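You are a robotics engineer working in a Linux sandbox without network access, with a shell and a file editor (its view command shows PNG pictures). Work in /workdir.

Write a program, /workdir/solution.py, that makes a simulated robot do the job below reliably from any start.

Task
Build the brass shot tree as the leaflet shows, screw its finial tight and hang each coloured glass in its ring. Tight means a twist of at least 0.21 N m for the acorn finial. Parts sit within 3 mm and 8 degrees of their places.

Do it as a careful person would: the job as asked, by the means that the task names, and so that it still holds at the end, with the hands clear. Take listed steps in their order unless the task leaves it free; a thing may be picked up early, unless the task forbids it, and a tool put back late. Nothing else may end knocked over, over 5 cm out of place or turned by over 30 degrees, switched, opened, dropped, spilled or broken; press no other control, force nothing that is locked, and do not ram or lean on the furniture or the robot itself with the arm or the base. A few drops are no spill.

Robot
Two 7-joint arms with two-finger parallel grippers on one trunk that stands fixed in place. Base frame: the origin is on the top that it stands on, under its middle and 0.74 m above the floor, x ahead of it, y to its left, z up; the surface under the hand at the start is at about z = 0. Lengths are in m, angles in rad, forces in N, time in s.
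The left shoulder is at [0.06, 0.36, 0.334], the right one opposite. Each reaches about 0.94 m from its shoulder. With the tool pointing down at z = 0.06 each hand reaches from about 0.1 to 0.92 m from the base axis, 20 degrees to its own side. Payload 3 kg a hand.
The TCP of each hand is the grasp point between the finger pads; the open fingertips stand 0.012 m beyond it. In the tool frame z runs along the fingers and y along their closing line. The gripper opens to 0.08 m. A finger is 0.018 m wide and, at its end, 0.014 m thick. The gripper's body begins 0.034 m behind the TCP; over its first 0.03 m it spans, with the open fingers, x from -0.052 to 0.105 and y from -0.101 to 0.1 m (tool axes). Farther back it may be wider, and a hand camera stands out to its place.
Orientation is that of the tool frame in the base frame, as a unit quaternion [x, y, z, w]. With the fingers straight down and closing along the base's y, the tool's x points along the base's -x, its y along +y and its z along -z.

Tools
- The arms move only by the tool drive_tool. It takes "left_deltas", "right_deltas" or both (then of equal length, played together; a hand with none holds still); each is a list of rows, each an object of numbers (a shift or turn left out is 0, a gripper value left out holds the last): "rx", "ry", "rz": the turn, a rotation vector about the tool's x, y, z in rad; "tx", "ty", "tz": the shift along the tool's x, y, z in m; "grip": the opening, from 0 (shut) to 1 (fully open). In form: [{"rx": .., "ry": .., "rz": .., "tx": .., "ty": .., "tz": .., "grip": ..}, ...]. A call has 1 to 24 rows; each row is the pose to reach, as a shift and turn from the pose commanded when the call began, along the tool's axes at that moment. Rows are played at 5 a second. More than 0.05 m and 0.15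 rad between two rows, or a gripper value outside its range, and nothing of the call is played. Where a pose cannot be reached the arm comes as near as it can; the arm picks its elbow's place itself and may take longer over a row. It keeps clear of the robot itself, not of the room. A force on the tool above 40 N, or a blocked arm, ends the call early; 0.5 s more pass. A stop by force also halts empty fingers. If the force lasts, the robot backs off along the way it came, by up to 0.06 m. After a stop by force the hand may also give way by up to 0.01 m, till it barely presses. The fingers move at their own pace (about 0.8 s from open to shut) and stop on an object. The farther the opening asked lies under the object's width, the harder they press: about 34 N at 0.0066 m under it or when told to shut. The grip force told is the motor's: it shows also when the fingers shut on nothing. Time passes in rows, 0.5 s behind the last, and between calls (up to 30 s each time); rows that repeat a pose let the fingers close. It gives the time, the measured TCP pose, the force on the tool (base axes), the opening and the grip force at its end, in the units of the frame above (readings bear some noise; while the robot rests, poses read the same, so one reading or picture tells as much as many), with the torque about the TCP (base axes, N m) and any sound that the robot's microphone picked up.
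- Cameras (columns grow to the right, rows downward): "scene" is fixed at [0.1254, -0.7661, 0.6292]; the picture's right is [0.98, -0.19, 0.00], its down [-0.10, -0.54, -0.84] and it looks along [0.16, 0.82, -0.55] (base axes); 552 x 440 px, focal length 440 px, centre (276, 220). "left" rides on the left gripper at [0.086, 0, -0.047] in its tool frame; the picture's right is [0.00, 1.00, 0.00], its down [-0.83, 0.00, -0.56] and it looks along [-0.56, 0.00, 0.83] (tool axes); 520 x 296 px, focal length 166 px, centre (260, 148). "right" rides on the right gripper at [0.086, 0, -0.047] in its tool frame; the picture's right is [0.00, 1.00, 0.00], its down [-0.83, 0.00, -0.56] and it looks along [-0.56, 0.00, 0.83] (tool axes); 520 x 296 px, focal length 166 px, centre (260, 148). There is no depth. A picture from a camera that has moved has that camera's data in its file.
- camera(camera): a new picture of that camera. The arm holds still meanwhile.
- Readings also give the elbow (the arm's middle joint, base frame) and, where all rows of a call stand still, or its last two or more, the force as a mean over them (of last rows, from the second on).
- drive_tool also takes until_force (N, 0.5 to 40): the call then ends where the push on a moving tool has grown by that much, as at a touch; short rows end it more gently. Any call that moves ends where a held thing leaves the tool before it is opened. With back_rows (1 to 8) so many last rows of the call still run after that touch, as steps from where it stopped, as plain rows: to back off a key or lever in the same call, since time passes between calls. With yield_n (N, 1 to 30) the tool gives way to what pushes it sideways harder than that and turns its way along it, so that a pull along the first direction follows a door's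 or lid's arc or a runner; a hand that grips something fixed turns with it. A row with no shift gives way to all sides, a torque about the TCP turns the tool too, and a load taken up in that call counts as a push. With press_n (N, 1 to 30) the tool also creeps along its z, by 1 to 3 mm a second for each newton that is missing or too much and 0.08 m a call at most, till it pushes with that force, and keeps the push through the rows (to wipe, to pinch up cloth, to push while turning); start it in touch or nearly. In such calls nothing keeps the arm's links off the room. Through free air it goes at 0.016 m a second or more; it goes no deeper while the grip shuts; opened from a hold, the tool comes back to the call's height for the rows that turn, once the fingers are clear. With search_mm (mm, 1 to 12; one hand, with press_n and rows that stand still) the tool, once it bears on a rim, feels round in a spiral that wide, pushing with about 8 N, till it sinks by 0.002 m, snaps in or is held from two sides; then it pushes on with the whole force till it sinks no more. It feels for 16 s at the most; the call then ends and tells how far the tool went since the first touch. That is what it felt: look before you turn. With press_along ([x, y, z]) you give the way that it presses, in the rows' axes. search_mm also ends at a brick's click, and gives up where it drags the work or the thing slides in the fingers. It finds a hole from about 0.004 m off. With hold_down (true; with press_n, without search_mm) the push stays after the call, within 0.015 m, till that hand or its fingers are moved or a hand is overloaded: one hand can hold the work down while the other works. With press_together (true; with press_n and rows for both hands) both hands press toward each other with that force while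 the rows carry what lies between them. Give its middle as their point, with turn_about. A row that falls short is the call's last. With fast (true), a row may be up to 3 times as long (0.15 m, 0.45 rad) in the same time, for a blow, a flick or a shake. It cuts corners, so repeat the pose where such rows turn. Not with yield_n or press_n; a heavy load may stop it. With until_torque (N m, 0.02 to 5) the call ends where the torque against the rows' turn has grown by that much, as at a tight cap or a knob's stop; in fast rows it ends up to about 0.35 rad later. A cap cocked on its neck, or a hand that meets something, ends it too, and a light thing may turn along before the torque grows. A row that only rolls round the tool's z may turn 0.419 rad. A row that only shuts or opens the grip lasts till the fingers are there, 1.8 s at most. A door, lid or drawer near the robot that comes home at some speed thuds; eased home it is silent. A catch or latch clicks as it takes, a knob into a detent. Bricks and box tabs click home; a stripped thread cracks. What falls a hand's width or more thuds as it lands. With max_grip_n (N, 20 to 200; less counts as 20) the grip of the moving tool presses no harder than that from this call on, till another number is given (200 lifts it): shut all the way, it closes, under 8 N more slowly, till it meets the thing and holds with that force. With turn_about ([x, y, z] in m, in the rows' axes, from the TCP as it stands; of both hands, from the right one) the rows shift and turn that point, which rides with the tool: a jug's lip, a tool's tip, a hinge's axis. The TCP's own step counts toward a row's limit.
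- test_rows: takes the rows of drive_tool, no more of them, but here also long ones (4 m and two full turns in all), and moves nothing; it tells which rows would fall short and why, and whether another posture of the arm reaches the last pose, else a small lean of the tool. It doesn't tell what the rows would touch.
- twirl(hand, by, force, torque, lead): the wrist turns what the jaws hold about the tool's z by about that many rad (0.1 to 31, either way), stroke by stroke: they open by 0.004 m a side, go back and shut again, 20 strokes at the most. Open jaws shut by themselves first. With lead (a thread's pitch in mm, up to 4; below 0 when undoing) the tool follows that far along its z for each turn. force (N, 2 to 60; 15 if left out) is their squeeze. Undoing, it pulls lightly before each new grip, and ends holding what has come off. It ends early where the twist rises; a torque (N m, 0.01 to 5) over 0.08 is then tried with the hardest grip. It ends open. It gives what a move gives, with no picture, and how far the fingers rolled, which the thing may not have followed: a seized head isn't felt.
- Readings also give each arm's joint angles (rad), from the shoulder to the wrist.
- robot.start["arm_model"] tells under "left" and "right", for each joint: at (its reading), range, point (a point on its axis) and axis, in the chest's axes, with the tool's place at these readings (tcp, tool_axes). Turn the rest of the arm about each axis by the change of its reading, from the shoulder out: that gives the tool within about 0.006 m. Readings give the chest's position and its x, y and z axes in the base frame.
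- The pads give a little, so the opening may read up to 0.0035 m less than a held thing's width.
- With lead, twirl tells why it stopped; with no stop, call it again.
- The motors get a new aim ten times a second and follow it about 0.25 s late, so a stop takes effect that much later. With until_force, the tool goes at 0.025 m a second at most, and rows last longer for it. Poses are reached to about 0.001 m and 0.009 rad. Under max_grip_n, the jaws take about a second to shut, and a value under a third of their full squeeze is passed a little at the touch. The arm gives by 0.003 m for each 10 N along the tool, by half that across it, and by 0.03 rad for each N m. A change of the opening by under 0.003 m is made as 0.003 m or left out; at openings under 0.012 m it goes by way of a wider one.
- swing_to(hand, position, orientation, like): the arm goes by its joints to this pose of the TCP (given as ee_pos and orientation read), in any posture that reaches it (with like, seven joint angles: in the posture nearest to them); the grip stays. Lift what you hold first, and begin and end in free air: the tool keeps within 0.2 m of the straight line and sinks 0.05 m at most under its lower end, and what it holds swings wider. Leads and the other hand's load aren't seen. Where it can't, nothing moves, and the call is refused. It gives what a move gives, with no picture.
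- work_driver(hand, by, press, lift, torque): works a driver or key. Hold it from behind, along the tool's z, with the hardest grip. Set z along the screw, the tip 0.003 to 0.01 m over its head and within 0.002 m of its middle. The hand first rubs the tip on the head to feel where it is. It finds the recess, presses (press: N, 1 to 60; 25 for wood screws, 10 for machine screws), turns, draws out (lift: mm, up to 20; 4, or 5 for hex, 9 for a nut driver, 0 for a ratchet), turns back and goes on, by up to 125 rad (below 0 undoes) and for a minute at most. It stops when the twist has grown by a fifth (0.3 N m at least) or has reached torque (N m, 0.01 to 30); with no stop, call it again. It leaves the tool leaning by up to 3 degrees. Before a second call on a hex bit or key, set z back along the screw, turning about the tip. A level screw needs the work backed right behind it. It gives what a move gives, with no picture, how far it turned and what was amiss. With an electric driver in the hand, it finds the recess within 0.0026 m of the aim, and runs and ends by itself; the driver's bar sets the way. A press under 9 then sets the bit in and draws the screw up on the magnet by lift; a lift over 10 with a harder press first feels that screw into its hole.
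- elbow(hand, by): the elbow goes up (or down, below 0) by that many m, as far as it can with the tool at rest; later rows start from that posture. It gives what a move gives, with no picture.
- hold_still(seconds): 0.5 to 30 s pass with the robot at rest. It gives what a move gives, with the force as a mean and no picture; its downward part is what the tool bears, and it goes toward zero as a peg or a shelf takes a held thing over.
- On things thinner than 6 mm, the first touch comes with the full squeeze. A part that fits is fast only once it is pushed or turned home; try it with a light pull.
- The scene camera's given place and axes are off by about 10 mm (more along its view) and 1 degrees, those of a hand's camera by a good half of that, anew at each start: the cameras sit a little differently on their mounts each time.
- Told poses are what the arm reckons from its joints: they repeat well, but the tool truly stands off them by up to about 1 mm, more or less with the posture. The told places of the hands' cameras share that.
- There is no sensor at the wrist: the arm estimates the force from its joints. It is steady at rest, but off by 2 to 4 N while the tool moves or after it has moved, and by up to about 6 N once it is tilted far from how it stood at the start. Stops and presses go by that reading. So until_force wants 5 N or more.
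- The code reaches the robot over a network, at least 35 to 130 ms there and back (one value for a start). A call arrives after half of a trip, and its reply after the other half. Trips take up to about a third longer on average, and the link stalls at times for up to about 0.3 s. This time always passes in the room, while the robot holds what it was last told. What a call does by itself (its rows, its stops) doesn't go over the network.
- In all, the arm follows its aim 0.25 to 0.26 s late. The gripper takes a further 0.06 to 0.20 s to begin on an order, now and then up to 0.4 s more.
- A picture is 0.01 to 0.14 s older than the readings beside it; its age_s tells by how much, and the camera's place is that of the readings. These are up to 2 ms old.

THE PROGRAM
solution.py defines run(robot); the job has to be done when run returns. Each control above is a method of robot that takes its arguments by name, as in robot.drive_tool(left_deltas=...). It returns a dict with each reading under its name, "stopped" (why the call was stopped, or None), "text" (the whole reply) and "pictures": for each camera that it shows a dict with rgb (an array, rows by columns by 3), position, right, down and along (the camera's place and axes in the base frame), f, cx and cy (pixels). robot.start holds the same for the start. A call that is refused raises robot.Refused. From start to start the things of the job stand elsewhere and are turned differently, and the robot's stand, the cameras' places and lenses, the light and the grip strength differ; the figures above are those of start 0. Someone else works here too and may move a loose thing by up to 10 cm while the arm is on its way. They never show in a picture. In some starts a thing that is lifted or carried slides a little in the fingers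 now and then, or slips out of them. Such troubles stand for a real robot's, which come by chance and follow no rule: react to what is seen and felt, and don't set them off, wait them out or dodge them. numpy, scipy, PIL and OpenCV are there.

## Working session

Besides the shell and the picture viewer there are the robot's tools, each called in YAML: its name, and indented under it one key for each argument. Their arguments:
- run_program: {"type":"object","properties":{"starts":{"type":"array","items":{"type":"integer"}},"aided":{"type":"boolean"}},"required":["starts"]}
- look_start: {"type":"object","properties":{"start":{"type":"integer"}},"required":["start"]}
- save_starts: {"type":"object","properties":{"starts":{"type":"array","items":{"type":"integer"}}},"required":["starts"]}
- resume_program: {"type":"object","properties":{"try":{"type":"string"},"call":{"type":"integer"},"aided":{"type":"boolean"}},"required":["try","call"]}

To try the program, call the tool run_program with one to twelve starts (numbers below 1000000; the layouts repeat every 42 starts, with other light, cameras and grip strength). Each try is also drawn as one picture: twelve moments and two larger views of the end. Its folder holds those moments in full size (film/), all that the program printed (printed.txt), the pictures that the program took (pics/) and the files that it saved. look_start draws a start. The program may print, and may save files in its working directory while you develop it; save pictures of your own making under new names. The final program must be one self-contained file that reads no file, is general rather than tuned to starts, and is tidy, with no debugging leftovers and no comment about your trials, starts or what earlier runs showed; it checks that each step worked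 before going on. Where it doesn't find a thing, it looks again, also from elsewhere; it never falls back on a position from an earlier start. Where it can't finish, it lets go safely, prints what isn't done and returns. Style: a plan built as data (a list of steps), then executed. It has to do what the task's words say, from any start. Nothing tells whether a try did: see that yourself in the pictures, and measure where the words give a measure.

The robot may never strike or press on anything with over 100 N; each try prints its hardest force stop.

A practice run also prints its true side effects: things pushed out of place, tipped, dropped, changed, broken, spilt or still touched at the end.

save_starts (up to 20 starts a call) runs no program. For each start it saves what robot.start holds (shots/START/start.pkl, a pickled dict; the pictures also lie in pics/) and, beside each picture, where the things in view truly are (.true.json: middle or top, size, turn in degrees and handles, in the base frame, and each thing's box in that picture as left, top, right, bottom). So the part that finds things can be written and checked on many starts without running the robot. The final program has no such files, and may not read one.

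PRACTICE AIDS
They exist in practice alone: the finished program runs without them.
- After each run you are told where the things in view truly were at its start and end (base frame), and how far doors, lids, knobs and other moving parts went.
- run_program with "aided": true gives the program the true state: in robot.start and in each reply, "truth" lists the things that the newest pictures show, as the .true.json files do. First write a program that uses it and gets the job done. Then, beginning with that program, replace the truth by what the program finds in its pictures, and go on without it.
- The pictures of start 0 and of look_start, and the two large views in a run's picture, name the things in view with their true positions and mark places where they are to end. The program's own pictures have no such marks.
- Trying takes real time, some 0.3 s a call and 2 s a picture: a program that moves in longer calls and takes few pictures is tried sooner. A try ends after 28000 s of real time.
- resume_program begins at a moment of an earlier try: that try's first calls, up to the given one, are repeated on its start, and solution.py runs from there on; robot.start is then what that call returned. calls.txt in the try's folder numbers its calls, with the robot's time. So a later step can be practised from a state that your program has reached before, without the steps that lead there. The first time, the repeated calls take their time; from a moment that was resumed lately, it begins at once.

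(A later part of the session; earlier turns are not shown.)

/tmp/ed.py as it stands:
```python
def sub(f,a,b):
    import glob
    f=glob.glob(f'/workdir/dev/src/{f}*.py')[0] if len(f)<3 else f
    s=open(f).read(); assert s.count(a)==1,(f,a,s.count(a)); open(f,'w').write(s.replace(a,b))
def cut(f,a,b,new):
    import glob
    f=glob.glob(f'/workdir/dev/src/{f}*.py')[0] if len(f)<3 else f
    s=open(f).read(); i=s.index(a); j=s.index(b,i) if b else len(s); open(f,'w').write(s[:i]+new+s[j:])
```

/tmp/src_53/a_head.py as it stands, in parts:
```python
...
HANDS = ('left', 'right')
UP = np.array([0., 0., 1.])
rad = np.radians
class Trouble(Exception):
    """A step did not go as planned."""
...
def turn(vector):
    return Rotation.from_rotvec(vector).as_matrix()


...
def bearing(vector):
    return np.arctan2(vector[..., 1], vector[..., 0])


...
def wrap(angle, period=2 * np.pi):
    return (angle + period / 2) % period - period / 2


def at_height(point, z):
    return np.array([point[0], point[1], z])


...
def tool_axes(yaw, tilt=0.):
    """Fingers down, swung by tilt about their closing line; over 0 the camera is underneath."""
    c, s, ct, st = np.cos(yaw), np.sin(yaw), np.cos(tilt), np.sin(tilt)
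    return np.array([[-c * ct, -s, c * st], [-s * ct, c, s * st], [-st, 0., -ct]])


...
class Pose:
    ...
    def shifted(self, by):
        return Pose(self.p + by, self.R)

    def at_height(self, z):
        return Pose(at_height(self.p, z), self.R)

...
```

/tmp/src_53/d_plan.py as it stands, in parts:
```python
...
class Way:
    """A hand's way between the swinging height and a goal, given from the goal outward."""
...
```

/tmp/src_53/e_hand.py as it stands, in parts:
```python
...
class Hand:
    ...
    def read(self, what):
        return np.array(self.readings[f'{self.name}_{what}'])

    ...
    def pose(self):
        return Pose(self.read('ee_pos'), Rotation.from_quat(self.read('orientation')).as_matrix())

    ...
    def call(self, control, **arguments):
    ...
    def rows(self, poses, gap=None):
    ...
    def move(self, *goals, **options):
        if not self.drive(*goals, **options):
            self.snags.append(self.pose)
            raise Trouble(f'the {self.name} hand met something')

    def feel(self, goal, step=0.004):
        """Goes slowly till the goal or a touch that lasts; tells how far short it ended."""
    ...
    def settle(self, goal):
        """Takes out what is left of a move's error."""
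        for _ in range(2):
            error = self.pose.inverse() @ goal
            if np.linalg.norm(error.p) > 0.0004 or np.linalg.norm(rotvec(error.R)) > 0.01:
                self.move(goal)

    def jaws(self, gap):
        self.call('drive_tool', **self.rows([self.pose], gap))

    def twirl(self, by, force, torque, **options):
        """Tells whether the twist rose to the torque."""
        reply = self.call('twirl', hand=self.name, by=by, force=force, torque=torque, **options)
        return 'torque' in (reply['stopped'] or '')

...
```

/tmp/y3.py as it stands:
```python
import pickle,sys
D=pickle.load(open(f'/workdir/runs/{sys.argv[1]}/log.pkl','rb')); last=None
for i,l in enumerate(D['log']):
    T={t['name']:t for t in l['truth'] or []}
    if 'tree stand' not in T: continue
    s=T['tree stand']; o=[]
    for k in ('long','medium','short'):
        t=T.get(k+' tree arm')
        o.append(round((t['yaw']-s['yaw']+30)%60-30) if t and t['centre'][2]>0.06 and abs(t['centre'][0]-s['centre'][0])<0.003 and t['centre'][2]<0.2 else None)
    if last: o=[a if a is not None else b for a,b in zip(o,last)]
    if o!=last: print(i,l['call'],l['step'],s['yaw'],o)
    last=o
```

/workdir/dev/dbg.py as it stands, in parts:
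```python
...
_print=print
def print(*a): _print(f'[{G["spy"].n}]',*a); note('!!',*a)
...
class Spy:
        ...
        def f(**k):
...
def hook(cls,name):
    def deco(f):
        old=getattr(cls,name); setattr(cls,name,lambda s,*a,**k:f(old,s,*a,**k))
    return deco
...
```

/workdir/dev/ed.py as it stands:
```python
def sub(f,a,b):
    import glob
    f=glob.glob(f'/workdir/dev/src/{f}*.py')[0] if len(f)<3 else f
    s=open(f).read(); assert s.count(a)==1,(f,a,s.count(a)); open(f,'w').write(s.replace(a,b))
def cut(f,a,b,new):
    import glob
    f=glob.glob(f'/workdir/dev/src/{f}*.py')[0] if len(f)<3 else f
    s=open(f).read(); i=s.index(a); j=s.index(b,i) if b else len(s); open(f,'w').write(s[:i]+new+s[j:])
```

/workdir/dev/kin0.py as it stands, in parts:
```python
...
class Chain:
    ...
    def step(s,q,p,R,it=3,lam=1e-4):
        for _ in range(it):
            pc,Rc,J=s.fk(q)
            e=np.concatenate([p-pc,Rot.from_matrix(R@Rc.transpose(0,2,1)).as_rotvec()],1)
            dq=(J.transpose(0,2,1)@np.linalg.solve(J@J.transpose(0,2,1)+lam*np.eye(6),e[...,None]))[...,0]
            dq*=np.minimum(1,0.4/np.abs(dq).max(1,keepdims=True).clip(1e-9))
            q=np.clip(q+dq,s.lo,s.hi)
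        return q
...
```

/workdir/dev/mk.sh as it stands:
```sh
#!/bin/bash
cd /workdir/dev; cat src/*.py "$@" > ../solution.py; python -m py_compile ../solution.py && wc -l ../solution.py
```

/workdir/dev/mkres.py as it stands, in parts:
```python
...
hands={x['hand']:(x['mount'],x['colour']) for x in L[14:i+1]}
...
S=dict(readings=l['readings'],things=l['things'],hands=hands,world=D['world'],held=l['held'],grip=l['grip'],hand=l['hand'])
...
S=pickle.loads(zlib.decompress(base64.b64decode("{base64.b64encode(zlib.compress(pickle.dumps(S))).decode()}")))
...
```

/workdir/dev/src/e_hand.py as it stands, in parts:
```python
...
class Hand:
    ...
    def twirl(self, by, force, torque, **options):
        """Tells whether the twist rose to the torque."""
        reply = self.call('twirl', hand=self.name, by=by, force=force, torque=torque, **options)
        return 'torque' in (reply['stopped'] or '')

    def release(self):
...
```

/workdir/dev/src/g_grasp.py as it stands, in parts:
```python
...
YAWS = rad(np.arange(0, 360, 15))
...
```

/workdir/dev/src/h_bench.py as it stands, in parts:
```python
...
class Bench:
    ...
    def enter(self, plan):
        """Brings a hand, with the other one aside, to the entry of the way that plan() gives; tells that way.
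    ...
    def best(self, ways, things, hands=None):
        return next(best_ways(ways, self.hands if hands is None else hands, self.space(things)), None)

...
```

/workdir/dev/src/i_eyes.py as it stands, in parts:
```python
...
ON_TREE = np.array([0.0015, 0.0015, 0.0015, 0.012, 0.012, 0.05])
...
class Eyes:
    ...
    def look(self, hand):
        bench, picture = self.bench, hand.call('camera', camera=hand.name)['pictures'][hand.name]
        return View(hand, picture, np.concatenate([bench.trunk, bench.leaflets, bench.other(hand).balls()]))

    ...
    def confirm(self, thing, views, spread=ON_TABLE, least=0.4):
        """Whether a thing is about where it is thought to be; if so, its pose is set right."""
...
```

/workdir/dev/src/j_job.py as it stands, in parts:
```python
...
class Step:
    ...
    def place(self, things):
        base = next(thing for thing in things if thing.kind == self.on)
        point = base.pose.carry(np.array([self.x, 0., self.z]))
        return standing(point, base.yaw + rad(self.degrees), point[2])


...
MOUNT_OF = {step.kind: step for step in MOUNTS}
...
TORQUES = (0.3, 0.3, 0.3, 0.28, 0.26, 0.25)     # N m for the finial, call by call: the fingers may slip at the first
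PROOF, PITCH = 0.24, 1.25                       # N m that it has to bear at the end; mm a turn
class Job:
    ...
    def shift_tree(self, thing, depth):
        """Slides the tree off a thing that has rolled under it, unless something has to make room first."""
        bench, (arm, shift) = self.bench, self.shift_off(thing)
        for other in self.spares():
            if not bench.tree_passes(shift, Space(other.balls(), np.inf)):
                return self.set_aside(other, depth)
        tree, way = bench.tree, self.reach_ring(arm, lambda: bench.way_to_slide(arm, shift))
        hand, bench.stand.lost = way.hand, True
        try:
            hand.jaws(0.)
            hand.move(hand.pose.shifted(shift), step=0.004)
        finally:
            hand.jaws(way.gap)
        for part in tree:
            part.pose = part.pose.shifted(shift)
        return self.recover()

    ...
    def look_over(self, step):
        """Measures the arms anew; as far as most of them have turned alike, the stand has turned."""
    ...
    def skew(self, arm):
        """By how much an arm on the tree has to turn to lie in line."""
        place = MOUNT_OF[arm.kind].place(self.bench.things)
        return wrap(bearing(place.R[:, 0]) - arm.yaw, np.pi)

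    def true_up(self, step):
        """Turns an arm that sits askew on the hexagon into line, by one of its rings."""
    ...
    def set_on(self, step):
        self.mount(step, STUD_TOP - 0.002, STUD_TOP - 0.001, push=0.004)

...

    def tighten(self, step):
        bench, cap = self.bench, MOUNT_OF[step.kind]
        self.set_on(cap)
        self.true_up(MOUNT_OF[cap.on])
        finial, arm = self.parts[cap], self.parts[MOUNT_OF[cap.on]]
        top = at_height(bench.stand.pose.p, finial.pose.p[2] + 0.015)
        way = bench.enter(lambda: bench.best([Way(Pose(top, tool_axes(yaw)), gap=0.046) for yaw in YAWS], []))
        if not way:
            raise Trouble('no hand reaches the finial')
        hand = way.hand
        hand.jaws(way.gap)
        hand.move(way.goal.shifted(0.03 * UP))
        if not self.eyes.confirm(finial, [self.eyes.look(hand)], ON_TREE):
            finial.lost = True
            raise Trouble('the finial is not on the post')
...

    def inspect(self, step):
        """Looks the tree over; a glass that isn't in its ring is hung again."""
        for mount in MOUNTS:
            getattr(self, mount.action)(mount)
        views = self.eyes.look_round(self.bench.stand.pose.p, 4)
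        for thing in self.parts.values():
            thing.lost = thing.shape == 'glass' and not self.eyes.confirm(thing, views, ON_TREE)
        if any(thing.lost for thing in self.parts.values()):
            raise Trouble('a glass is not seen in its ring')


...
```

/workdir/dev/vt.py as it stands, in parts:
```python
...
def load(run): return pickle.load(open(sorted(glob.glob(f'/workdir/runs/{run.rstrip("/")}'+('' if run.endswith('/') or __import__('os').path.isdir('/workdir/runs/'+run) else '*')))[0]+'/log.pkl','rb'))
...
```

```bash
cd /workdir/dev; grep -v "swing\|pic " /workdir/runs/055_start70/log.txt | cut -c1-200 | head -90; python /tmp/y3.py 055_start70
```

```text
STEP tighten the finial call 0 cpu 1
    [1] drive l [0.2802, -0.0052, 0.3499] F[-0.3, -0.1, 0.8] g0.0459 t764.1 
  confirm long arm True like 0.83 shift (-0.2 0.1 0.0) ERR (0.0 -0.7 -0.1) yaw -0.0 tilt 0/0
  confirm medium arm True like 0.84 shift (-0.2 0.2 0.0) ERR (0.1 -0.3 -0.1) yaw -0.4 tilt 0/0
  confirm short arm True like 0.84 shift (0.1 0.3 0.0) ERR (0.1 -0.4 -0.1) yaw -0.4 tilt 0/0
    [16] drive l [0.3394, -0.0405, 0.3504] F[2.2, -1.8, -2.0] g0.0799 t793.2 
    [17] drive l [0.3382, -0.04, 0.2515] F[0.6, -1.7, 2.6] g0.0799 t794.4 
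  confirm short arm True like 0.76 shift (0.2 0.2 0.0) ERR (0.3 -0.2 -0.1) yaw -0.4 tilt 0/0
    [19] drive l [0.3396, -0.039, 0.1921] F[3.0, -0.7, 2.6] g0.0799 t798.4 6.0
    [20] drive l [0.3395, -0.0393, 0.1923] F[0.9, -1.8, -0.3] g0.0508 t799.5 
    [21] drive l [0.3392, -0.0372, 0.192] F[1.2, -1.9, 0.1] g0.0508 t800.9 6.0 stopped in row 4 (left hand): the force on the tool changed by as much as was asked; the commanded pose now lies on the r
    [22] drive l [0.3402, -0.0353, 0.1919] F[0.1, -1.3, 0.8] g0.0512 t802.2 7.0 stopped in row 4 (left hand): the force on the tool changed by as much as was asked; the commanded pose now lies on the 
    [23] drive l [0.342, -0.033, 0.1917] F[1.6, -1.6, -0.2] g0.0508 t803.6 8.0 stopped in row 3 (left hand): the force on the tool changed by as much as was asked; the commanded pose now lies on the r
    [24] drive l [0.3425, -0.0318, 0.192] F[-2.0, -5.5, 0.3] g0.052 t804.6 8.0
    [25] drive l [0.3424, -0.0321, 0.192] F[0.6, -1.5, 0.9] g0.0704 t806.2 
    [26] drive l [0.3431, -0.0299, 0.2525] F[3.7, -1.4, 0.6] g0.0704 t807.6 
  confirm short arm True like 0.72 shift (2.6 -0.1 0.0) ERR (0.9 -0.2 -0.1) yaw -0.4 tilt 0/0
    [28] drive l [0.343, -0.0302, 0.3503] F[2.2, -1.6, -1.4] g0.0704 t809.6 
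    [31] drive l [0.2798, -0.0053, 0.3503] F[1.8, -0.6, 0.7] g0.0462 t813.2 
    [32] drive l [0.2804, -0.0052, 0.2489] F[2.3, 0.0, 0.6] g0.0462 t814.4 
  confirm finial True like 0.79 shift (2.0 1.9 0.1) ERR (0.2 1.7 -0.4) tilt 0/0
    [34] drive l [0.2823, -0.0029, 0.2223] F[-0.2, -0.1, 0.1] g0.0462 t816.5 6.0
    [35] drive l [0.2823, -0.003, 0.2225] F[-0.2, -0.1, 0.1] g0.0462 t817.3 
    [36] twirl l [0.2823, -0.0047, 0.2219] F[2.5, -2.0, 1.5] g0.0432 t882.9  fingers rolled: 11.467 strokes: 7
        T [0.3, 0.31, -0.13] 0.1
    [37] twirl l [0.282, -0.0044, 0.2211] F[0.2, -0.3, 1.9] g0.0427 t942.2  fingers rolled: 14.312 strokes: 6
        T [0.1, 0.0, -0.05] 0.0
    [38] drive l [0.2822, -0.0044, 0.222] F[-0.3, -2.2, 0.4] g0.0427 t943.0 
    [39] twirl l [0.2826, -0.0046, 0.2222] F[1.4, 0.6, -1.1] g0.043 t1018.2  fingers rolled: 10.786 strokes: 8 stopped: the twist at the wrist rose to the torque asked for
        T [0.08, 0.17, 0.0] 0.2
    [40] twirl l [0.2826, -0.0046, 0.222] F[1.8, -1.1, 0.9] g0.042 t1029.6  fingers rolled: 0.0 strokes: 2 stopped: the twist at the wrist rose to the torque asked for
        T [0.21, 0.34, -0.06] 0.2
    [41] drive l [0.2826, -0.0046, 0.222] F[1.7, -1.1, 0.9] g0.0461 t1030.9 
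    [42] drive l [0.2827, -0.0047, 0.2477] F[2.1, 0.1, -2.2] g0.0461 t1031.7 
  confirm finial True like 0.79 shift (2.8 1.4 0.0) ERR (1.0 1.2 -0.5) tilt 0/0
  confirm short arm True like 0.78 shift (-1.4 0.3 0.0) ERR (-0.6 0.1 -0.1) yaw 0.6 tilt 0/0
!! tighten the finial: the short arm has turned with the finial
    [44] drive l [0.2826, -0.0042, 0.35] F[0.6, -1.4, -1.8] g0.0461 t1033.5 
    [47] drive l [0.3429, -0.0356, 0.3495] F[0.2, -1.8, 1.0] g0.0801 t1038.6 
    [48] drive l [0.3427, -0.0354, 0.2524] F[1.6, -0.6, 0.0] g0.0801 t1039.8 
  confirm short arm True like 0.77 shift (0.3 0.5 0.0) ERR (-0.2 0.5 -0.1) yaw 0.3 tilt 0/0
    [50] drive l [0.343, -0.0352, 0.1917] F[1.9, -0.6, 2.7] g0.0801 t1044.0 6.0
    [51] drive l [0.343, -0.0352, 0.1917] F[2.0, -0.8, 2.8] g0.051 t1045.2 
    [52] drive l [0.3437, -0.0343, 0.1916] F[-1.5, -3.3, 2.1] g0.0513 t1046.4 6.0 stopped in row 3 (left hand): the force on the tool changed by as much as was asked; the commanded pose now lies on th
    [53] drive l [0.3442, -0.0333, 0.1921] F[2.5, -0.5, 0.0] g0.051 t1047.5 7.0 stopped in row 2 (left hand): the force on the tool changed by as much as was asked; the commanded pose now lies on the 
    [54] drive l [0.344, -0.0334, 0.192] F[2.4, -0.5, 0.1] g0.07 t1048.5 
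    [55] drive l [0.3432, -0.0334, 0.2523] F[2.8, -1.5, -1.0] g0.07 t1049.9 
  confirm short arm True like 0.68 shift (1.9 -0.2 0.0) ERR (0.6 0.3 -0.1) yaw -0.3 tilt 0/0
    [57] drive l [0.3436, -0.0338, 0.3501] F[2.7, -0.5, -1.2] g0.07 t1051.8 
    [60] drive l [0.2803, -0.0052, 0.3501] F[3.2, -1.7, -0.7] g0.0461 t1055.2 
    [61] drive l [0.2796, -0.0055, 0.2492] F[0.7, -2.6, 1.6] g0.0461 t1056.4 
  confirm finial True like 0.78 shift (-0.1 0.6 0.2) ERR (-0.1 1.8 -0.3) tilt 0/0
    [63] drive l [0.2834, -0.0034, 0.2221] F[0.9, -1.1, 3.0] g0.0461 t1058.5 6.0
    [64] drive l [0.2825, -0.0032, 0.2223] F[2.1, -1.2, 0.9] g0.0461 t1059.3 
    [65] drive l [0.2834, -0.0034, 0.2225] F[1.8, -0.8, 1.1] g0.0461 t1060.1 
    [66] twirl l [0.2831, -0.0036, 0.2236] F[2.0, -1.8, 1.0] g0.0427 t1122.0  fingers rolled: 15.359 strokes: 7
        T [0.34, 0.11, -0.18] 0.0
    [67] twirl l [0.2831, -0.0047, 0.2229] F[0.2, -2.3, 2.2] g0.0432 t1198.6  fingers rolled: 14.486 strokes: 7
        T [0.41, 0.05, 0.1] 0.0
    [68] twirl l [0.2839, -0.005, 0.2225] F[1.7, 0.5, 0.9] g0.0418 t1265.1  fingers rolled: 10.891 strokes: 8 stopped: the twist at the wrist rose to the torque asked for
        T [0.0, 0.14, -0.06] 0.1
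    [69] twirl l [0.2825, -0.0046, 0.2234] F[0.8, -1.4, 0.7] g0.0423 t1274.4  fingers rolled: 3.002 strokes: 2
        T [0.15, -0.02, -0.1] 0.0
    [70] drive l [0.2825, -0.0045, 0.2234] F[0.9, -1.3, 0.8] g0.0464 t1275.7 
    [71] drive l [0.2827, -0.0043, 0.2486] F[1.2, -1.7, 0.5] g0.0464 t1276.5 
  confirm finial True like 0.74 shift (3.2 0.8 -0.3) ERR (0.4 -0.5 -0.8) tilt 0/0
  confirm short arm True like 0.79 shift (-1.1 0.7 0.0) ERR (-0.4 0.0 -0.1) yaw 0.2 tilt 0/0
!! tighten the finial: the finial is not tight
    [73] drive l [0.2829, -0.0037, 0.3493] F[1.7, -2.5, -1.0] g0.0464 t1278.0 
    [79] drive r [0.3435, -0.035, 0.3495] F[0.1, 0.4, -1.8] g0.0801 t1289.7 
    [80] drive r [0.3438, -0.0346, 0.2523] F[-2.2, 0.4, -0.6] g0.0801 t1290.8 
  confirm short arm True like 0.56 shift (1.3 -1.2 0.0) ERR (0.9 -1.2 -0.1) yaw 0.2 tilt 0/0
    [82] drive r [0.3449, -0.0359, 0.1924] F[0.0, 1.6, 0.4] g0.0801 t1295.0 6.0
    [83] drive r [0.345, -0.0359, 0.1923] F[0.0, 1.5, 0.3] g0.051 t1296.0 
    [84] drive r [0.3453, -0.0344, 0.192] F[-0.1, 0.6, 1.1] g0.0512 t1297.2 6.0 stopped in row 3 (right hand): the force on the tool changed by as much as was asked; the commanded pose now lies on the
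    [85] drive r [0.3455, -0.0335, 0.1917] F[-0.7, -1.1, 1.1] g0.0512 t1298.4 7.0 stopped in row 2 (right hand): the force on the tool changed by as much as was asked; the commanded pose now lies on t
    [86] drive r [0.3463, -0.0343, 0.1925] F[0.5, 0.2, 0.2] g0.07 t1299.4 
    [87] drive r [0.3458, -0.0343, 0.2526] F[-1.2, 2.6, 0.5] g0.07 t1300.8 
  confirm short arm True like 0.59 shift (-0.0 -0.2 0.0) ERR (0.9 -1.4 -0.1) yaw 0.2 tilt 0/0
!! tighten the finial: the short arm still sits askew
    [89] drive r [0.3455, -0.0349, 0.3504] F[-0.6, 0.9, 1.0] g0.07 t1302.3 
    [95] drive l [0.2798, -0.0045, 0.3498] F[0.7, -0.8, 0.8] g0.0464 t1313.4 
    [96] drive l [0.2805, -0.0047, 0.2491] F[0.4, -0.4, 1.6] g0.0464 t1314.5 
  confirm finial True like 0.84 shift (-0.6 1.5 0.3) ERR (-0.2 1.1 -0.5) tilt 0/0
    [98] drive l [0.2826, -0.0028, 0.2223] F[0.3, 0.9, 2.0] g0.0464 t1316.9 6.0
    [99] twirl l [0.2833, -0.0047, 0.2217] F[2.6, -0.4, 0.6] g0.042 t1353.6  fingers rolled: 4.119 strokes: 5 stopped: the twist at the wrist rose to the torque asked for
        T [0.13, 0.28, -0.02] 0.1
    [100] twirl l [0.2833, -0.0046, 0.2215] F[1.6, -0.9, -0.5] g0.042 t1365.2  fingers rolled: 0.0 strokes: 2 stopped: the twist at the wrist rose to the torque asked for
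        T [0.17, 0.39, -0.12] 0.0
    [101] drive l [0.2833, -0.0046, 0.2215] F[1.6, -1.0, -0.5] g0.0461 t1366.5 
0 6 tighten the finial -82.0 [0, 1, -8]
4 27 tighten the finial -80.0 [0, 3, -5]
6 43 tighten the finial -81.0 [0, 3, -6]
8 56 tighten the finial -80.0 [0, 3, -5]
10 72 tighten the finial -81.0 [0, 3, -6]
12 88 tighten the finial -81.0 [0, 4, -5]
```

```bash
cd /workdir/dev; cat > /tmp/tq.py <<'E'

def run(robot):
    G['spy']=Spy(robot); job=G['job']=Job(G['spy']); b=job.bench; hand=b.hands[HANDS.index(S['hand'])]
    fin=next(t for t in b.things if t.kind=='finial'); fin.pose=fin.pose.at_height(0.204); job.eyes.confirm(fin,[job.eyes.look(hand)],ON_TREE)
    q=hand.read('joint angles'); _print(q)
    base=Pose(at_height(fin.pose.p,0.24),hand.pose.R@turn([0,0,-0.5*np.sign(q[6]+0.7)*0])); hand.move(base)
    for z in (0.2225,0.2185,0.2205,0.2245,0.2185,0.2225,0.2245,0.2205,0.2265):
        out=[]
        P=base.at_height(z); hand.move(P); hand.settle(P)
        for sgn in (1,):
            hand.move(Pose(P.p,P.R@turn([0,0,-0.3]))); hand.move(Pose(P.p,P.R@turn([0,0,-0.1]))); t0=hand.read('torque')[2]
            hand.call('drive_tool',**hand.rows([hand.pose],0.),max_grip_n=200); f=hand.read('finger_force'); g=hand.gap; R0=hand.pose.R
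            for k in range(4):
                hand.call('drive_tool',**hand.rows([Pose(P.p,R0@turn([0,0,0.1*k+0.05])),Pose(P.p,R0@turn([0,0,0.1*k+0.1]))]))
                out.append('%.2f'%(hand.read('torque')[2]-t0))
            hand.jaws(0.046)
        _print('z',z,'F',f,'gap',g,*out)
E
python mkres.py 054_start70 64 15 16 /tmp/tq.py
```

```text
2348 ../solution.py
call 348
```

resume_program:
  try: "054_start70"
  call: 348
  aided: true

```text
start 70: the program ran to its end; ended at 872 s after 101 calls; force stops 0; side effects: none; picture: runs/056_start70/film.png
truly, at the start (base frame, m): tree stand middle [0.28, -0.005, 0.108], turned -82.0 degrees; long tree arm middle [0.315, 0.127, 0.009], turned -2.0 degrees; green shooter glass middle [0.45, -0.243, 0.029], turned -120.0 degrees; medium tree arm middle [0.315, 0.226, 0.009], turned 2.0 degrees; spacer sleeve middle [0.263, -0.21, 0.023], turned -99.0 degrees; orange shooter glass middle [0.43, -0.048, 0.029], turned 137.0 degrees; orange shooter glass middle [0.205, -0.147, 0.029], turned -115.0 degrees; short tree arm middle [0.335, 0.364, 0.009], turned -137.0 degrees; blue shooter glass middle [0.369, -0.214, 0.029], turned -28.0 degrees; blue shooter glass middle [0.463, -0.16, 0.029], turned -141.0 degrees; acorn finial middle [0.442, 0.042, 0.012], turned 40.0 degrees; shot tree leaflet middle [0.616, -0.165, 0.133], turned -88.0 degrees; red dasher bottle middle [0.415, -0.425, 0.05], turned -90.0 degrees; small rye bottle middle [0.44, -0.515, 0.07], turned -90.0 degrees; absinthe glass middle [0.37, 0.545, 0.053], turned -90.0 degrees
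truly, at the end (base frame, m): tree stand middle [0.28, -0.005, 0.108], turned -83.0 degrees; long tree arm middle [0.28, -0.005, 0.067], turned 37.0 degrees; spacer sleeve middle [0.28, -0.006, 0.099], turned -6.0 degrees; green shooter glass middle [0.45, -0.243, 0.029], turned -120.0 degrees; medium tree arm middle [0.28, -0.005, 0.131], turned -82.0 degrees; spacer sleeve middle [0.28, -0.005, 0.163], turned 74.0 degrees; orange shooter glass middle [0.205, -0.147, 0.029], turned -115.0 degrees; short tree arm middle [0.28, -0.005, 0.195], turned -31.0 degrees; blue shooter glass middle [0.369, -0.214, 0.029], turned -28.0 degrees; blue shooter glass middle [0.463, -0.16, 0.029], turned -141.0 degrees; acorn finial middle [0.28, -0.005, 0.225], turned -10.0 degrees; copper stirring spoon middle [0.187, -0.777, 0.021], turned -90.0 degrees; shot tree leaflet middle [0.616, -0.165, 0.133], turned -88.0 degrees; bar board middle [0.33, -0.78, 0.022], turned -90.0 degrees; spoon holder middle [0.187, -0.77, 0.013], turned -90.0 degrees; lemon twist middle [0.19, -0.6, 0.009], turned -20.0 degrees
[ 0.674 -0.244  0.361  2.58   0.112  0.799 -1.047]
z 0.2225 F 25.3 gap 0.0272 0.17 0.29 0.24 0.17
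z 0.2185 F 25.1 gap 0.0274 0.09 0.25 -0.06 0.18
z 0.2205 F 25.2 gap 0.0274 0.07 0.34 0.26 0.16
z 0.2245 F 24.8 gap 0.027 0.12 0.31 0.17 0.08
z 0.2185 F 24.9 gap 0.0274 0.17 0.29 0.17 0.15
z 0.2225 F 25.3 gap 0.0274 0.07 0.37 0.25 0.30
z 0.2245 F 25.4 gap 0.0274 0.07 0.31 0.20 0.23
z 0.2205 F 25.1 gap 0.0274 0.13 0.30 0.18 0.12
z 0.2265 F 24.4 gap 0.0269 0.10 0.30 0.20 0.17
```

```bash
cd /workdir/dev; cat > e10.py <<'E'
from ed import *
cut('j','    def tighten(self, step):','    def inspect','''    def reach_finial(self, finial, lowest):
        """Brings open fingers round the finial on the post; tells the hand."""
        bench = self.bench
        top = at_height(bench.stand.pose.p, max(finial.pose.p[2] + 0.015, lowest))
        way = bench.enter(lambda: bench.best([Way(Pose(top, tool_axes(yaw)), gap=WIDE) for yaw in YAWS], []))
        if not way:
            raise Trouble('no hand reaches the finial')
        hand = way.hand
        hand.jaws(WIDE)
        hand.move(way.goal.shifted(0.03 * UP))
        if not self.eyes.confirm(finial, [self.eyes.look(hand)], ON_TREE):
            finial.lost = True
            raise Trouble('the finial is not on the post')
        goal = Pose(at_height(finial.pose.p, top[2]), way.goal.R)
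        hand.feel(goal)
        hand.settle(goal)
        return hand

    def tighten(self, step):
        cap = MOUNT_OF[step.kind]
        self.set_on(cap)
        finial, arm = self.parts[cap], self.parts[MOUNT_OF[cap.on]]
        lowest = step.z + 0.0185   # to begin a turn from: lower down, the fingertips would catch the hub
        hand = self.reach_finial(finial, lowest)
        for torque in TORQUES:
            if hand.pose.p[2] < lowest - 0.001:
                hand.move(hand.pose.at_height(lowest))
            if hand.twirl(31., 15., torque, lead=PITCH):
                break
        tight = hand.twirl(3., 30., PROOF) or hand.twirl(3., 30., PROOF)
        hand.move(hand.pose.shifted(0.025 * UP))
        view, finial.pose = self.eyes.look(hand), step.place(self.bench.things)
        if not self.eyes.confirm(finial, [view], ON_TREE) or finial.pose.p[2] > step.z + 0.003:
            raise Trouble('the finial is not down')
        if self.eyes.confirm(arm, [view]) and abs(self.skew(arm)) > rad(5 + self.bench.setbacks):
            self.reach_finial(finial, lowest).twirl(-2.5, 60., 1.)
            self.look_over(step)
            self.true_up(MOUNT_OF[cap.on])
            raise Trouble(f'the {arm.kind} had turned with the finial')
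        if not tight:
            raise Trouble('the finial is not tight')

''')
sub('j',"gap=WIDE) for yaw","gap=0.046) for yaw")
sub('j',"        hand.jaws(WIDE)\n","        hand.jaws(way.gap)\n")
sub('e','''        """Tells whether the twist rose to the torque."""
        reply = self.call('twirl', hand=self.name, by=by, force=force, torque=torque, **options)
        return 'torque' in (reply['stopped'] or '')
''','''        """Turns what stands between the open fingers; tells whether the twist rose to the torque."""
        gap = self.gap
        reply = self.call('twirl', hand=self.name, by=by, force=force, torque=torque, **options)
        if self.gap < gap - 0.008:
            self.jaws(gap)
        return 'torque' in (reply['stopped'] or '')
''')
E
python e10.py; awk 'length>120{print FILENAME": "FNR}' src/*.py
cat > /tmp/fixarm.py <<'E'

@hook(Job,'tighten')
def _(old,s,step):
    if not G.get('once'):
        G['once']=1; s.parts[MOUNT_OF['finial']]=f=next(t for t in s.bench.things if t.kind=='finial'); f.pose=f.pose.at_height(0.204)
    return old(s,step)
E
python mkres.py 054_start70 64 15 16 /tmp/fixarm.py
```

```text
2345 ../solution.py
call 348
```

resume_program:
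  try: "054_start70"
  call: 348
  aided: true

```text
start 70: the program ran to its end; ended at 1444 s after 116 calls; force stops 0; side effects: none; picture: runs/057_start70/film.png
truly, at the start (base frame, m): tree stand middle [0.28, -0.005, 0.108], turned -82.0 degrees; long tree arm middle [0.315, 0.127, 0.009], turned -2.0 degrees; green shooter glass middle [0.45, -0.243, 0.029], turned -120.0 degrees; medium tree arm middle [0.315, 0.226, 0.009], turned 2.0 degrees; spacer sleeve middle [0.263, -0.21, 0.023], turned -99.0 degrees; orange shooter glass middle [0.43, -0.048, 0.029], turned 137.0 degrees; orange shooter glass middle [0.205, -0.147, 0.029], turned -115.0 degrees; short tree arm middle [0.335, 0.364, 0.009], turned -137.0 degrees; blue shooter glass middle [0.369, -0.214, 0.029], turned -28.0 degrees; blue shooter glass middle [0.463, -0.16, 0.029], turned -141.0 degrees; acorn finial middle [0.442, 0.042, 0.012], turned 40.0 degrees; shot tree leaflet middle [0.616, -0.165, 0.133], turned -88.0 degrees; red dasher bottle middle [0.415, -0.425, 0.05], turned -90.0 degrees; small rye bottle middle [0.44, -0.515, 0.07], turned -90.0 degrees; absinthe glass middle [0.37, 0.545, 0.053], turned -90.0 degrees
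truly, at the end (base frame, m): tree stand middle [0.28, -0.005, 0.108], turned -84.0 degrees; long tree arm middle [0.279, -0.005, 0.067], turned 36.0 degrees; spacer sleeve middle [0.28, -0.006, 0.099], turned -8.0 degrees; green shooter glass middle [0.45, -0.243, 0.029], turned -120.0 degrees; medium tree arm middle [0.28, -0.005, 0.131], turned -83.0 degrees; spacer sleeve middle [0.28, -0.005, 0.163], turned 73.0 degrees; orange shooter glass middle [0.379, 0.24, 0.029], turned 105.0 degrees; orange shooter glass middle [0.205, -0.147, 0.029], turned -115.0 degrees; short tree arm middle [0.28, -0.005, 0.195], turned -25.0 degrees; blue shooter glass middle [0.369, -0.214, 0.029], turned -28.0 degrees; blue shooter glass middle [0.463, -0.16, 0.029], turned -141.0 degrees; acorn finial middle [0.28, -0.005, 0.225], turned -9.0 degrees; copper stirring spoon middle [0.187, -0.777, 0.021], turned -90.0 degrees; bar board middle [0.33, -0.78, 0.022], turned -90.0 degrees; spoon holder middle [0.187, -0.77, 0.013], turned -90.0 degrees; lemon twist middle [0.19, -0.6, 0.009], turned -20.0 degrees
[51] tighten the finial: the short arm still sits askew
[97] tighten the finial: the short arm had turned with the finial
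[116] The tree is built, its finial is tight and the six glasses hang in their rings.
```

```bash
cd /workdir/dev; grep -v "swing\|pic \|drive" /workdir/runs/057_start70/log.txt | cut -c1-200 | head -60; python /tmp/y3.py 057_start70
```

```text
STEP tighten the finial call 0 cpu 1
  confirm finial True like 0.84 shift (-0.1 1.4 0.2) ERR (0.1 1.2 -0.3) tilt 0/0
    [10] twirl l [0.2804, -0.0053, 0.221] F[0.9, -0.8, -1.1] g0.0427 t833.1  fingers rolled: 15.359 strokes: 6
        T [0.24, 0.03, 0.0] 0.2
    [12] twirl l [0.2808, -0.0072, 0.2219] F[1.2, -0.5, -0.3] g0.0427 t902.8  fingers rolled: 15.708 strokes: 6
        T [0.07, 0.18, -0.1] 0.1
    [13] twirl l [0.28, -0.0055, 0.2213] F[1.5, -1.0, -0.8] g0.0427 t971.1  fingers rolled: 15.708 strokes: 6
        T [0.21, 0.26, -0.11] 0.0
    [15] twirl l [0.2804, -0.0049, 0.2221] F[0.8, -3.1, -1.1] g0.0428 t1040.1  fingers rolled: 5.515 strokes: 8
        T [0.47, 0.3, -0.07] 0.0
    [16] twirl l [0.2799, -0.0047, 0.2216] F[2.4, -0.4, 1.8] g0.0423 t1065.0  fingers rolled: 1.431 strokes: 4 stopped: the twist at the wrist rose to the torque asked for
        T [0.0, 0.22, -0.1] 0.2
    [17] twirl l [0.2801, -0.005, 0.222] F[1.1, -2.5, 0.3] g0.0423 t1083.8  fingers rolled: 0.017 strokes: 2 stopped: the twist at the wrist rose to the torque asked for
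        T [0.21, 0.15, -0.05] 0.0
  confirm finial True like 0.84 shift (-0.0 1.4 -0.0) ERR (0.2 1.2 -0.5) tilt 0/0
  confirm short arm True like 0.77 shift (-0.5 0.2 0.0) ERR (-0.5 -0.5 -0.1) yaw 0.1 tilt 0/0
  confirm finial True like 0.84 shift (-0.5 0.0 0.4) ERR (-0.4 1.2 -0.1) tilt 0/0
    [29] twirl l [0.279, -0.0066, 0.222] F[2.4, -0.6, -0.9] g0.0427 t1102.8  fingers rolled: -2.496 strokes: 2
        T [0.09, 0.42, -0.01] 0.0
  confirm long arm True like 0.85 shift (-0.4 -0.1 0.0) ERR (-0.2 -0.9 -0.1) yaw -0.1 tilt 0/0
  confirm medium arm True like 0.85 shift (-0.5 -0.0 0.0) ERR (-0.2 -0.5 -0.1) yaw 0.4 tilt 0/0
  confirm short arm True like 0.83 shift (0.2 -0.1 0.0) ERR (-0.2 -0.6 -0.1) yaw 0.3 tilt 0/0
  confirm short arm True like 0.60 shift (0.8 -0.6 0.0) ERR (0.6 -1.2 -0.1) yaw 0.4 tilt 0/0
  confirm short arm True like 0.52 shift (0.3 0.2 0.0) ERR (0.9 -1.0 -0.1) yaw 0.3 tilt 0/0
!! tighten the finial: the short arm still sits askew
  confirm finial True like 0.83 shift (0.0 0.1 -0.4) ERR (-0.4 1.3 -0.5) tilt 0/0
    [62] twirl l [0.28, -0.0053, 0.2231] F[-0.8, -2.4, 0.4] g0.0427 t1213.1  fingers rolled: 15.359 strokes: 7
        T [0.26, 0.0, -0.05] 0.1
    [63] twirl l [0.2806, -0.0056, 0.2225] F[0.9, -1.0, 1.3] g0.0432 t1277.0  fingers rolled: 8.744 strokes: 7 stopped: the twist at the wrist rose to the torque asked for
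        T [0.2, 0.24, -0.03] 0.0
    [64] twirl l [0.2803, -0.0063, 0.2225] F[0.6, -2.5, -0.1] g0.0422 t1290.5  fingers rolled: 0.506 strokes: 2 stopped: the twist at the wrist rose to the torque asked for
        T [0.26, 0.02, -0.08] 0.1
  confirm finial True like 0.80 shift (-1.2 1.0 -0.2) ERR (-1.0 0.8 -0.7) tilt 0/0
  confirm short arm True like 0.73 shift (-0.7 0.8 0.0) ERR (0.1 -0.3 -0.1) yaw 0.2 tilt 0/0
  confirm finial True like 0.82 shift (0.5 0.6 0.6) ERR (-0.5 1.4 -0.1) tilt 1/0
    [75] twirl l [0.279, -0.0064, 0.2235] F[2.4, -1.1, 0.0] g0.0418 t1308.7  fingers rolled: -2.496 strokes: 2
        T [0.24, 0.21, -0.06] 0.0
  confirm long arm True like 0.89 shift (-0.5 0.8 0.0) ERR (-0.8 -0.1 -0.1) yaw 0.3 tilt 0/0
  confirm medium arm True like 0.88 shift (-0.4 0.4 0.0) ERR (-0.5 -0.1 -0.1) yaw -0.1 tilt 0/0
  confirm short arm True like 0.86 shift (-0.8 0.2 0.0) ERR (-0.6 -0.1 -0.1) yaw 0.4 tilt 0/0
  confirm short arm True like 0.55 shift (1.0 -1.2 0.0) ERR (0.4 -1.3 -0.1) yaw 0.6 tilt 0/0
  confirm short arm True like 0.50 shift (0.3 0.3 0.0) ERR (0.7 -1.0 -0.1) yaw 0.1 tilt 0/0
!! tighten the finial: the short arm had turned with the finial
  confirm finial True like 0.85 shift (-0.2 0.3 0.2) ERR (-0.8 1.7 0.0) tilt 1/0
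    [110] twirl l [0.2795, -0.005, 0.2229] F[0.9, 0.4, 1.1] g0.0428 t1425.8  fingers rolled: 10.402 strokes: 7 stopped: the twist at the wrist rose to the torque asked for
        T [0.09, 0.14, -0.06] 0.1
    [111] twirl l [0.2795, -0.0048, 0.2226] F[0.8, 0.4, 1.1] g0.0422 t1437.5  fingers rolled: 0.017 strokes: 2 stopped: the twist at the wrist rose to the torque asked for
        T [0.16, 0.03, 0.02] 0.2
  confirm finial True like 0.80 shift (-0.8 1.4 -0.0) ERR (-0.7 1.2 -0.5) tilt 0/0
  confirm short arm True like 0.78 shift (-0.6 0.4 0.0) ERR (0.1 -0.6 -0.1) yaw -0.5 tilt 0/0
!! The tree is built, its finial is tight and the six glasses hang in their rings.
0 6 tighten the finial -82.0 [0, 1, -8]
1 19 tighten the finial -83.0 [0, 0, -9]
7 51 tighten the finial -83.0 [0, 1, -8]
15 97 tighten the finial -84.0 [0, 1, -1]
```

```bash
cd /workdir/dev; sed -i 's/\.twirl(-2\.5, 60\., 1\.)/.twirl(-5., 60., 1.)/' src/j_job.py; grep -n "finial" /workdir/runs/054_start78/log.txt | grep -c .; for s in 70 72 74 75 77 78 79 82 83; do grep -m1 -o "finger_force.*" /workdir/runs/054_start$s/log.txt; done; python - <<'E'
import pickle
for s in (70,72,74,75,77,78,79,82,83):
    D=pickle.load(open(f'/workdir/runs/054_start{s}/log.pkl','rb')); L=D['log']
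    print(s,max(l['readings'][l['hand']+'_finger_force'] for l in L),[(i,l['call']) for i,l in enumerate(L) if l['step'].startswith('tighten')])
E
cat > /tmp/tq.py <<'E'

def run(robot):
    G['spy']=Spy(robot); job=G['job']=Job(G['spy']); b=job.bench; hand=b.hands[HANDS.index(S['hand'])]
    fin=next(t for t in b.things if t.kind=='finial'); fin.pose=fin.pose.at_height(0.204); job.eyes.confirm(fin,[job.eyes.look(hand)],ON_TREE)
    def yaws():
        job.eyes.look(hand); T={t['name']:t for t in G['spy'].truth}; f=T.get('acorn finial'); return f and (f['yaw'],f['centre'][2]),T.get('tree stand',{}).get('yaw')
    P=Pose(at_height(fin.pose.p,0.221),hand.pose.R); hand.move(P); hand.settle(P); _print('tight',yaws())
    hand.twirl(-2.6,60.,1.); _print('undone',yaws())
    for rnd in range(2):
        P=Pose(P.p,hand.pose.R); q=hand.read('joint angles')[6]; _print(q)
        hand.move(Pose(P.p,P.R@turn([0,0,-1.5]))); R0=hand.pose.R
        hand.call('drive_tool',**hand.rows([hand.pose],0.),max_grip_n=200)
        for k in range(1,26):
            hand.call('drive_tool',**hand.rows([Pose(P.p,R0@turn([0,0,0.14*k-0.07])),Pose(P.p,R0@turn([0,0,0.14*k]))]))
            _print('%d %.2f'%(np.degrees(wrap(bearing(hand.pose.R[:,0])-bearing(R0[:,0]))),hand.read('torque')[2]),yaws())
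        hand.jaws(0.046); _print('open %.2f'%hand.read('torque')[2],yaws())
        break
E
```

```text
20
70 25.8 [(63, 340), (64, 348)]
72 26.7 [(55, 281), (56, 291)]
74 38.6 [(81, 402), (82, 412)]
75 33.6 [(67, 336), (68, 346)]
77 40.6 [(53, 257), (54, 266)]
78 21.8 [(64, 331), (65, 342)]
79 32.6 [(58, 299), (59, 309)]
82 36.3 [(76, 386), (77, 397)]
83 26.5 [(57, 290), (58, 300), (59, 306), (60, 318)]
```

```bash
cd /workdir/dev; python mkres.py 054_start77 54 15 16 /tmp/tq.py
```

```text
2356 ../solution.py
call 266
```

resume_program:
  try: "054_start77"
  call: 266
  aided: true

```text
start 77: the program ran to its end; ended at 648 s after 59 calls; force stops 0; side effects: none; picture: runs/058_start77/film.png
truly, at the start (base frame, m): tree stand middle [0.326, 0.034, 0.108], turned -95.0 degrees; long tree arm middle [0.233, 0.177, 0.009], turned 178.0 degrees; spacer sleeve middle [0.471, 0.26, 0.023], turned -23.0 degrees; green shooter glass middle [0.487, -0.124, 0.029], turned -135.0 degrees; green shooter glass middle [0.19, -0.154, 0.029], turned -101.0 degrees; medium tree arm middle [0.267, 0.263, 0.009], turned 1.0 degrees; spacer sleeve middle [0.466, -0.024, 0.023], turned 96.0 degrees; orange shooter glass middle [0.265, -0.125, 0.029], turned 112.0 degrees; orange shooter glass middle [0.475, 0.112, 0.029], turned -96.0 degrees; short tree arm middle [0.315, 0.372, 0.009], turned -27.0 degrees; blue shooter glass middle [0.183, 0.045, 0.029], turned 137.0 degrees; acorn finial middle [0.358, -0.221, 0.012], turned -11.0 degrees; shot tree leaflet middle [0.66, -0.119, 0.133], turned -89.0 degrees; red dasher bottle middle [0.465, -0.375, 0.05], turned -90.0 degrees; mist pump middle [0.36, -0.385, 0.057], turned -90.0 degrees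; pump holder middle [0.36, -0.385, 0.039], turned -90.0 degrees
truly, at the end (base frame, m): tree stand middle [0.326, 0.018, 0.108], turned -157.0 degrees; long tree arm middle [0.326, 0.018, 0.067], turned 80.0 degrees; spacer sleeve middle [0.326, 0.018, 0.163], turned -93.0 degrees; green shooter glass middle [0.487, -0.124, 0.029], turned -135.0 degrees; medium tree arm middle [0.326, 0.018, 0.131], turned -39.0 degrees; spacer sleeve middle [0.326, 0.018, 0.099], turned 101.0 degrees; orange shooter glass middle [0.265, -0.125, 0.029], turned 112.0 degrees; orange shooter glass middle [0.475, 0.112, 0.029], turned -96.0 degrees; short tree arm middle [0.326, 0.018, 0.195], turned -160.0 degrees; blue shooter glass middle [0.183, 0.045, 0.029], turned 137.0 degrees; blue shooter glass middle [0.169, -0.268, 0.029], turned -8.0 degrees; acorn finial middle [0.326, 0.018, 0.225], turned -98.0 degrees; shot tree leaflet middle [0.66, -0.119, 0.133], turned -89.0 degrees; absinthe glass middle [0.42, 0.695, 0.053], turned -90.0 degrees; slotted spoon middle [0.212, 0.627, 0.016], turned -90.0 degrees; pewter saucer middle [0.31, 0.695, 0.007], turned -90.0 degrees
tight ((-44.0, 0.225), -95.0)
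undone ((105.0, 0.225), -95.0)
-1.646
-8 -0.12 ((96.0, 0.225), -95.0)
-16 0.02 ((88.0, 0.225), -95.0)
-23 -0.11 ((80.0, 0.225), -95.0)
-32 -0.22 ((71.0, 0.225), -95.0)
-39 0.04 ((63.0, 0.225), -95.0)
-48 -0.07 ((54.0, 0.225), -95.0)
-55 -0.06 ((47.0, 0.225), -95.0)
-64 -0.16 ((38.0, 0.225), -95.0)
-72 -0.01 ((30.0, 0.225), -95.0)
-80 0.10 ((21.0, 0.225), -95.0)
-88 -0.23 ((14.0, 0.225), -95.0)
-96 -0.02 ((5.0, 0.225), -95.0)
-104 0.02 ((-4.0, 0.225), -95.0)
-112 -0.20 ((-13.0, 0.225), -96.0)
-120 -0.07 ((-21.0, 0.225), -96.0)
-128 0.28 ((-28.0, 0.225), -96.0)
-136 0.11 ((-36.0, 0.225), -100.0)
-144 -0.03 ((-43.0, 0.225), -104.0)
-152 -0.02 ((-50.0, 0.226), -111.0)
-160 -0.03 ((-58.0, 0.227), -119.0)
-168 -0.10 ((-67.0, 0.228), -127.0)
-176 0.21 ((-74.0, 0.228), -134.0)
175 -0.15 ((-82.0, 0.228), -142.0)
167 -0.05 ((-89.0, 0.229), -149.0)
159 -0.06 ((-96.0, 0.229), -156.0)
open -0.24 ((-98.0, 0.225), -157.0)
```

```bash
cd /workdir/dev; python - <<'E'
import pickle
D=pickle.load(open(f'/workdir/runs/054_start77/log.pkl','rb')); l=D['log'][54]
print([t for t in l['truth'] if 'finial' in t['name']])
E
cat > /tmp/tq.py <<'E'

def run(robot):
    G['spy']=Spy(robot); job=G['job']=Job(G['spy']); b=job.bench; hand=b.hands[HANDS.index(S['hand'])]
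    fin=next(t for t in b.things if t.kind=='finial'); fin.pose=fin.pose.at_height(0.204); job.eyes.confirm(fin,[job.eyes.look(hand)],ON_TREE)
    def yaws():
        job.eyes.look(hand); T={t['name']:t for t in G['spy'].truth}; f=T['acorn finial']['yaw']; s=T['tree stand']['yaw']; return wrap(f-s,360),s
    def row(*rows,**k): return hand.call('drive_tool',**{hand.name+'_deltas':list(rows)},**k)
    def torque(n=10):
        T=[]
        for _ in range(n): row({}); T.append(hand.read('torque')[2])
        return '%.3f+-%.3f Fz %.1f'%(np.mean(T),np.std(T),hand.read('contact_force')[2])
    P=Pose(at_height(fin.pose.p,0.2215),hand.pose.R); hand.move(P); hand.settle(P); y0=yaws(); _print('tight',y0)
    for _ in range(3):
        hand.twirl(-1.1,60.,1.); y=yaws(); _print('undone',y)
        if abs(wrap(y[0]-y0[0],360))>45: break
    row({'rz':-0.4},{'rz':-0.8}); row({'rz':0.1}); _print('open',torque())
    row({'grip':0.},max_grip_n=200); row({'tz':0.001})
    for k in range(22):
        far=wrap(y[0]-y0[0],360)>50
        row(*[{'rz':0.035*j} for j in range(1,7 if far else 3)]); y1=y; y=yaws(); _print(y,torque())
        if abs(y[1]-y0[1])>4 or wrap(y[0]-y0[0],360)<-12: break
    hand.jaws(0.046); _print('open',torque(),yaws())
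E
python mkres.py 054_start77 54 15 16 /tmp/tq.py
```

```text
[{'name': 'acorn finial', 'centre': [0.326, 0.034, 0.225], 'size': [0.028, 0.028, 0.042], 'yaw': -44.0, 'tilt': 0, 'foot_top_z': [0.204, 0.245]}]
2361 ../solution.py
call 266
```

resume_program:
  try: "054_start77"
  call: 266
  aided: true

```text
start 77: the program ran to its end; ended at 826 s after 297 calls; force stops 0; side effects: none; picture: runs/059_start77/film.png
truly, at the start (base frame, m): tree stand middle [0.326, 0.034, 0.108], turned -95.0 degrees; long tree arm middle [0.233, 0.177, 0.009], turned 178.0 degrees; spacer sleeve middle [0.471, 0.26, 0.023], turned -23.0 degrees; green shooter glass middle [0.487, -0.124, 0.029], turned -135.0 degrees; green shooter glass middle [0.19, -0.154, 0.029], turned -101.0 degrees; medium tree arm middle [0.267, 0.263, 0.009], turned 1.0 degrees; spacer sleeve middle [0.466, -0.024, 0.023], turned 96.0 degrees; orange shooter glass middle [0.265, -0.125, 0.029], turned 112.0 degrees; orange shooter glass middle [0.475, 0.112, 0.029], turned -96.0 degrees; short tree arm middle [0.315, 0.372, 0.009], turned -27.0 degrees; blue shooter glass middle [0.183, 0.045, 0.029], turned 137.0 degrees; acorn finial middle [0.358, -0.221, 0.012], turned -11.0 degrees; shot tree leaflet middle [0.66, -0.119, 0.133], turned -89.0 degrees; red dasher bottle middle [0.465, -0.375, 0.05], turned -90.0 degrees; mist pump middle [0.36, -0.385, 0.057], turned -90.0 degrees; pump holder middle [0.36, -0.385, 0.039], turned -90.0 degrees
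truly, at the end (base frame, m): tree stand middle [0.326, 0.034, 0.108], turned -95.0 degrees; long tree arm middle [0.326, 0.034, 0.067], turned 142.0 degrees; spacer sleeve middle [0.326, 0.034, 0.163], turned -32.0 degrees; green shooter glass middle [0.487, -0.124, 0.029], turned -135.0 degrees; green shooter glass middle [0.19, -0.154, 0.029], turned -101.0 degrees; medium tree arm middle [0.326, 0.034, 0.131], turned 22.0 degrees; spacer sleeve middle [0.326, 0.034, 0.099], turned 163.0 degrees; orange shooter glass middle [0.265, -0.125, 0.029], turned 112.0 degrees; orange shooter glass middle [0.475, 0.112, 0.029], turned -96.0 degrees; short tree arm middle [0.326, 0.034, 0.195], turned -99.0 degrees; blue shooter glass middle [0.183, 0.045, 0.029], turned 137.0 degrees; blue shooter glass middle [0.169, -0.268, 0.029], turned -8.0 degrees; acorn finial middle [0.326, 0.034, 0.225], turned -47.0 degrees; shot tree leaflet middle [0.66, -0.119, 0.133], turned -89.0 degrees; absinthe glass middle [0.42, 0.695, 0.053], turned -90.0 degrees; slotted spoon middle [0.212, 0.627, 0.016], turned -90.0 degrees
tight (51.0, -95.0)
undone (114.0, -95.0)
open -0.180+-0.006 Fz 0.3
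(102.0, -95.0) 0.023+-0.011 Fz 3.0
(90.0, -95.0) -0.097+-0.009 Fz 2.9
(86.0, -95.0) 0.007+-0.013 Fz 2.4
(82.0, -95.0) -0.104+-0.015 Fz 1.4
(78.0, -95.0) -0.109+-0.020 Fz 2.2
(74.0, -95.0) 0.114+-0.018 Fz 2.9
(79.0, -95.0) -0.115+-0.009 Fz 0.6
(76.0, -95.0) 0.081+-0.030 Fz -0.4
(72.0, -95.0) -0.132+-0.033 Fz -0.6
(69.0, -95.0) 0.083+-0.036 Fz -0.7
(65.0, -95.0) 0.078+-0.044 Fz 1.2
(61.0, -95.0) 0.300+-0.049 Fz 1.1
(58.0, -95.0) 0.207+-0.053 Fz 0.6
(54.0, -95.0) 0.316+-0.056 Fz 0.0
(51.0, -95.0) 0.359+-0.075 Fz -0.1
(49.0, -95.0) 0.044+-0.062 Fz -0.1
(48.0, -95.0) 0.209+-0.048 Fz 0.2
(48.0, -95.0) 0.256+-0.049 Fz 0.9
(48.0, -95.0) 0.164+-0.058 Fz 0.1
(48.0, -95.0) 0.055+-0.029 Fz -0.9
(47.0, -95.0) -0.051+-0.031 Fz 0.0
(47.0, -95.0) -0.103+-0.034 Fz 1.1
open -0.057+-0.006 Fz -0.2 (48.0, -95.0)
```

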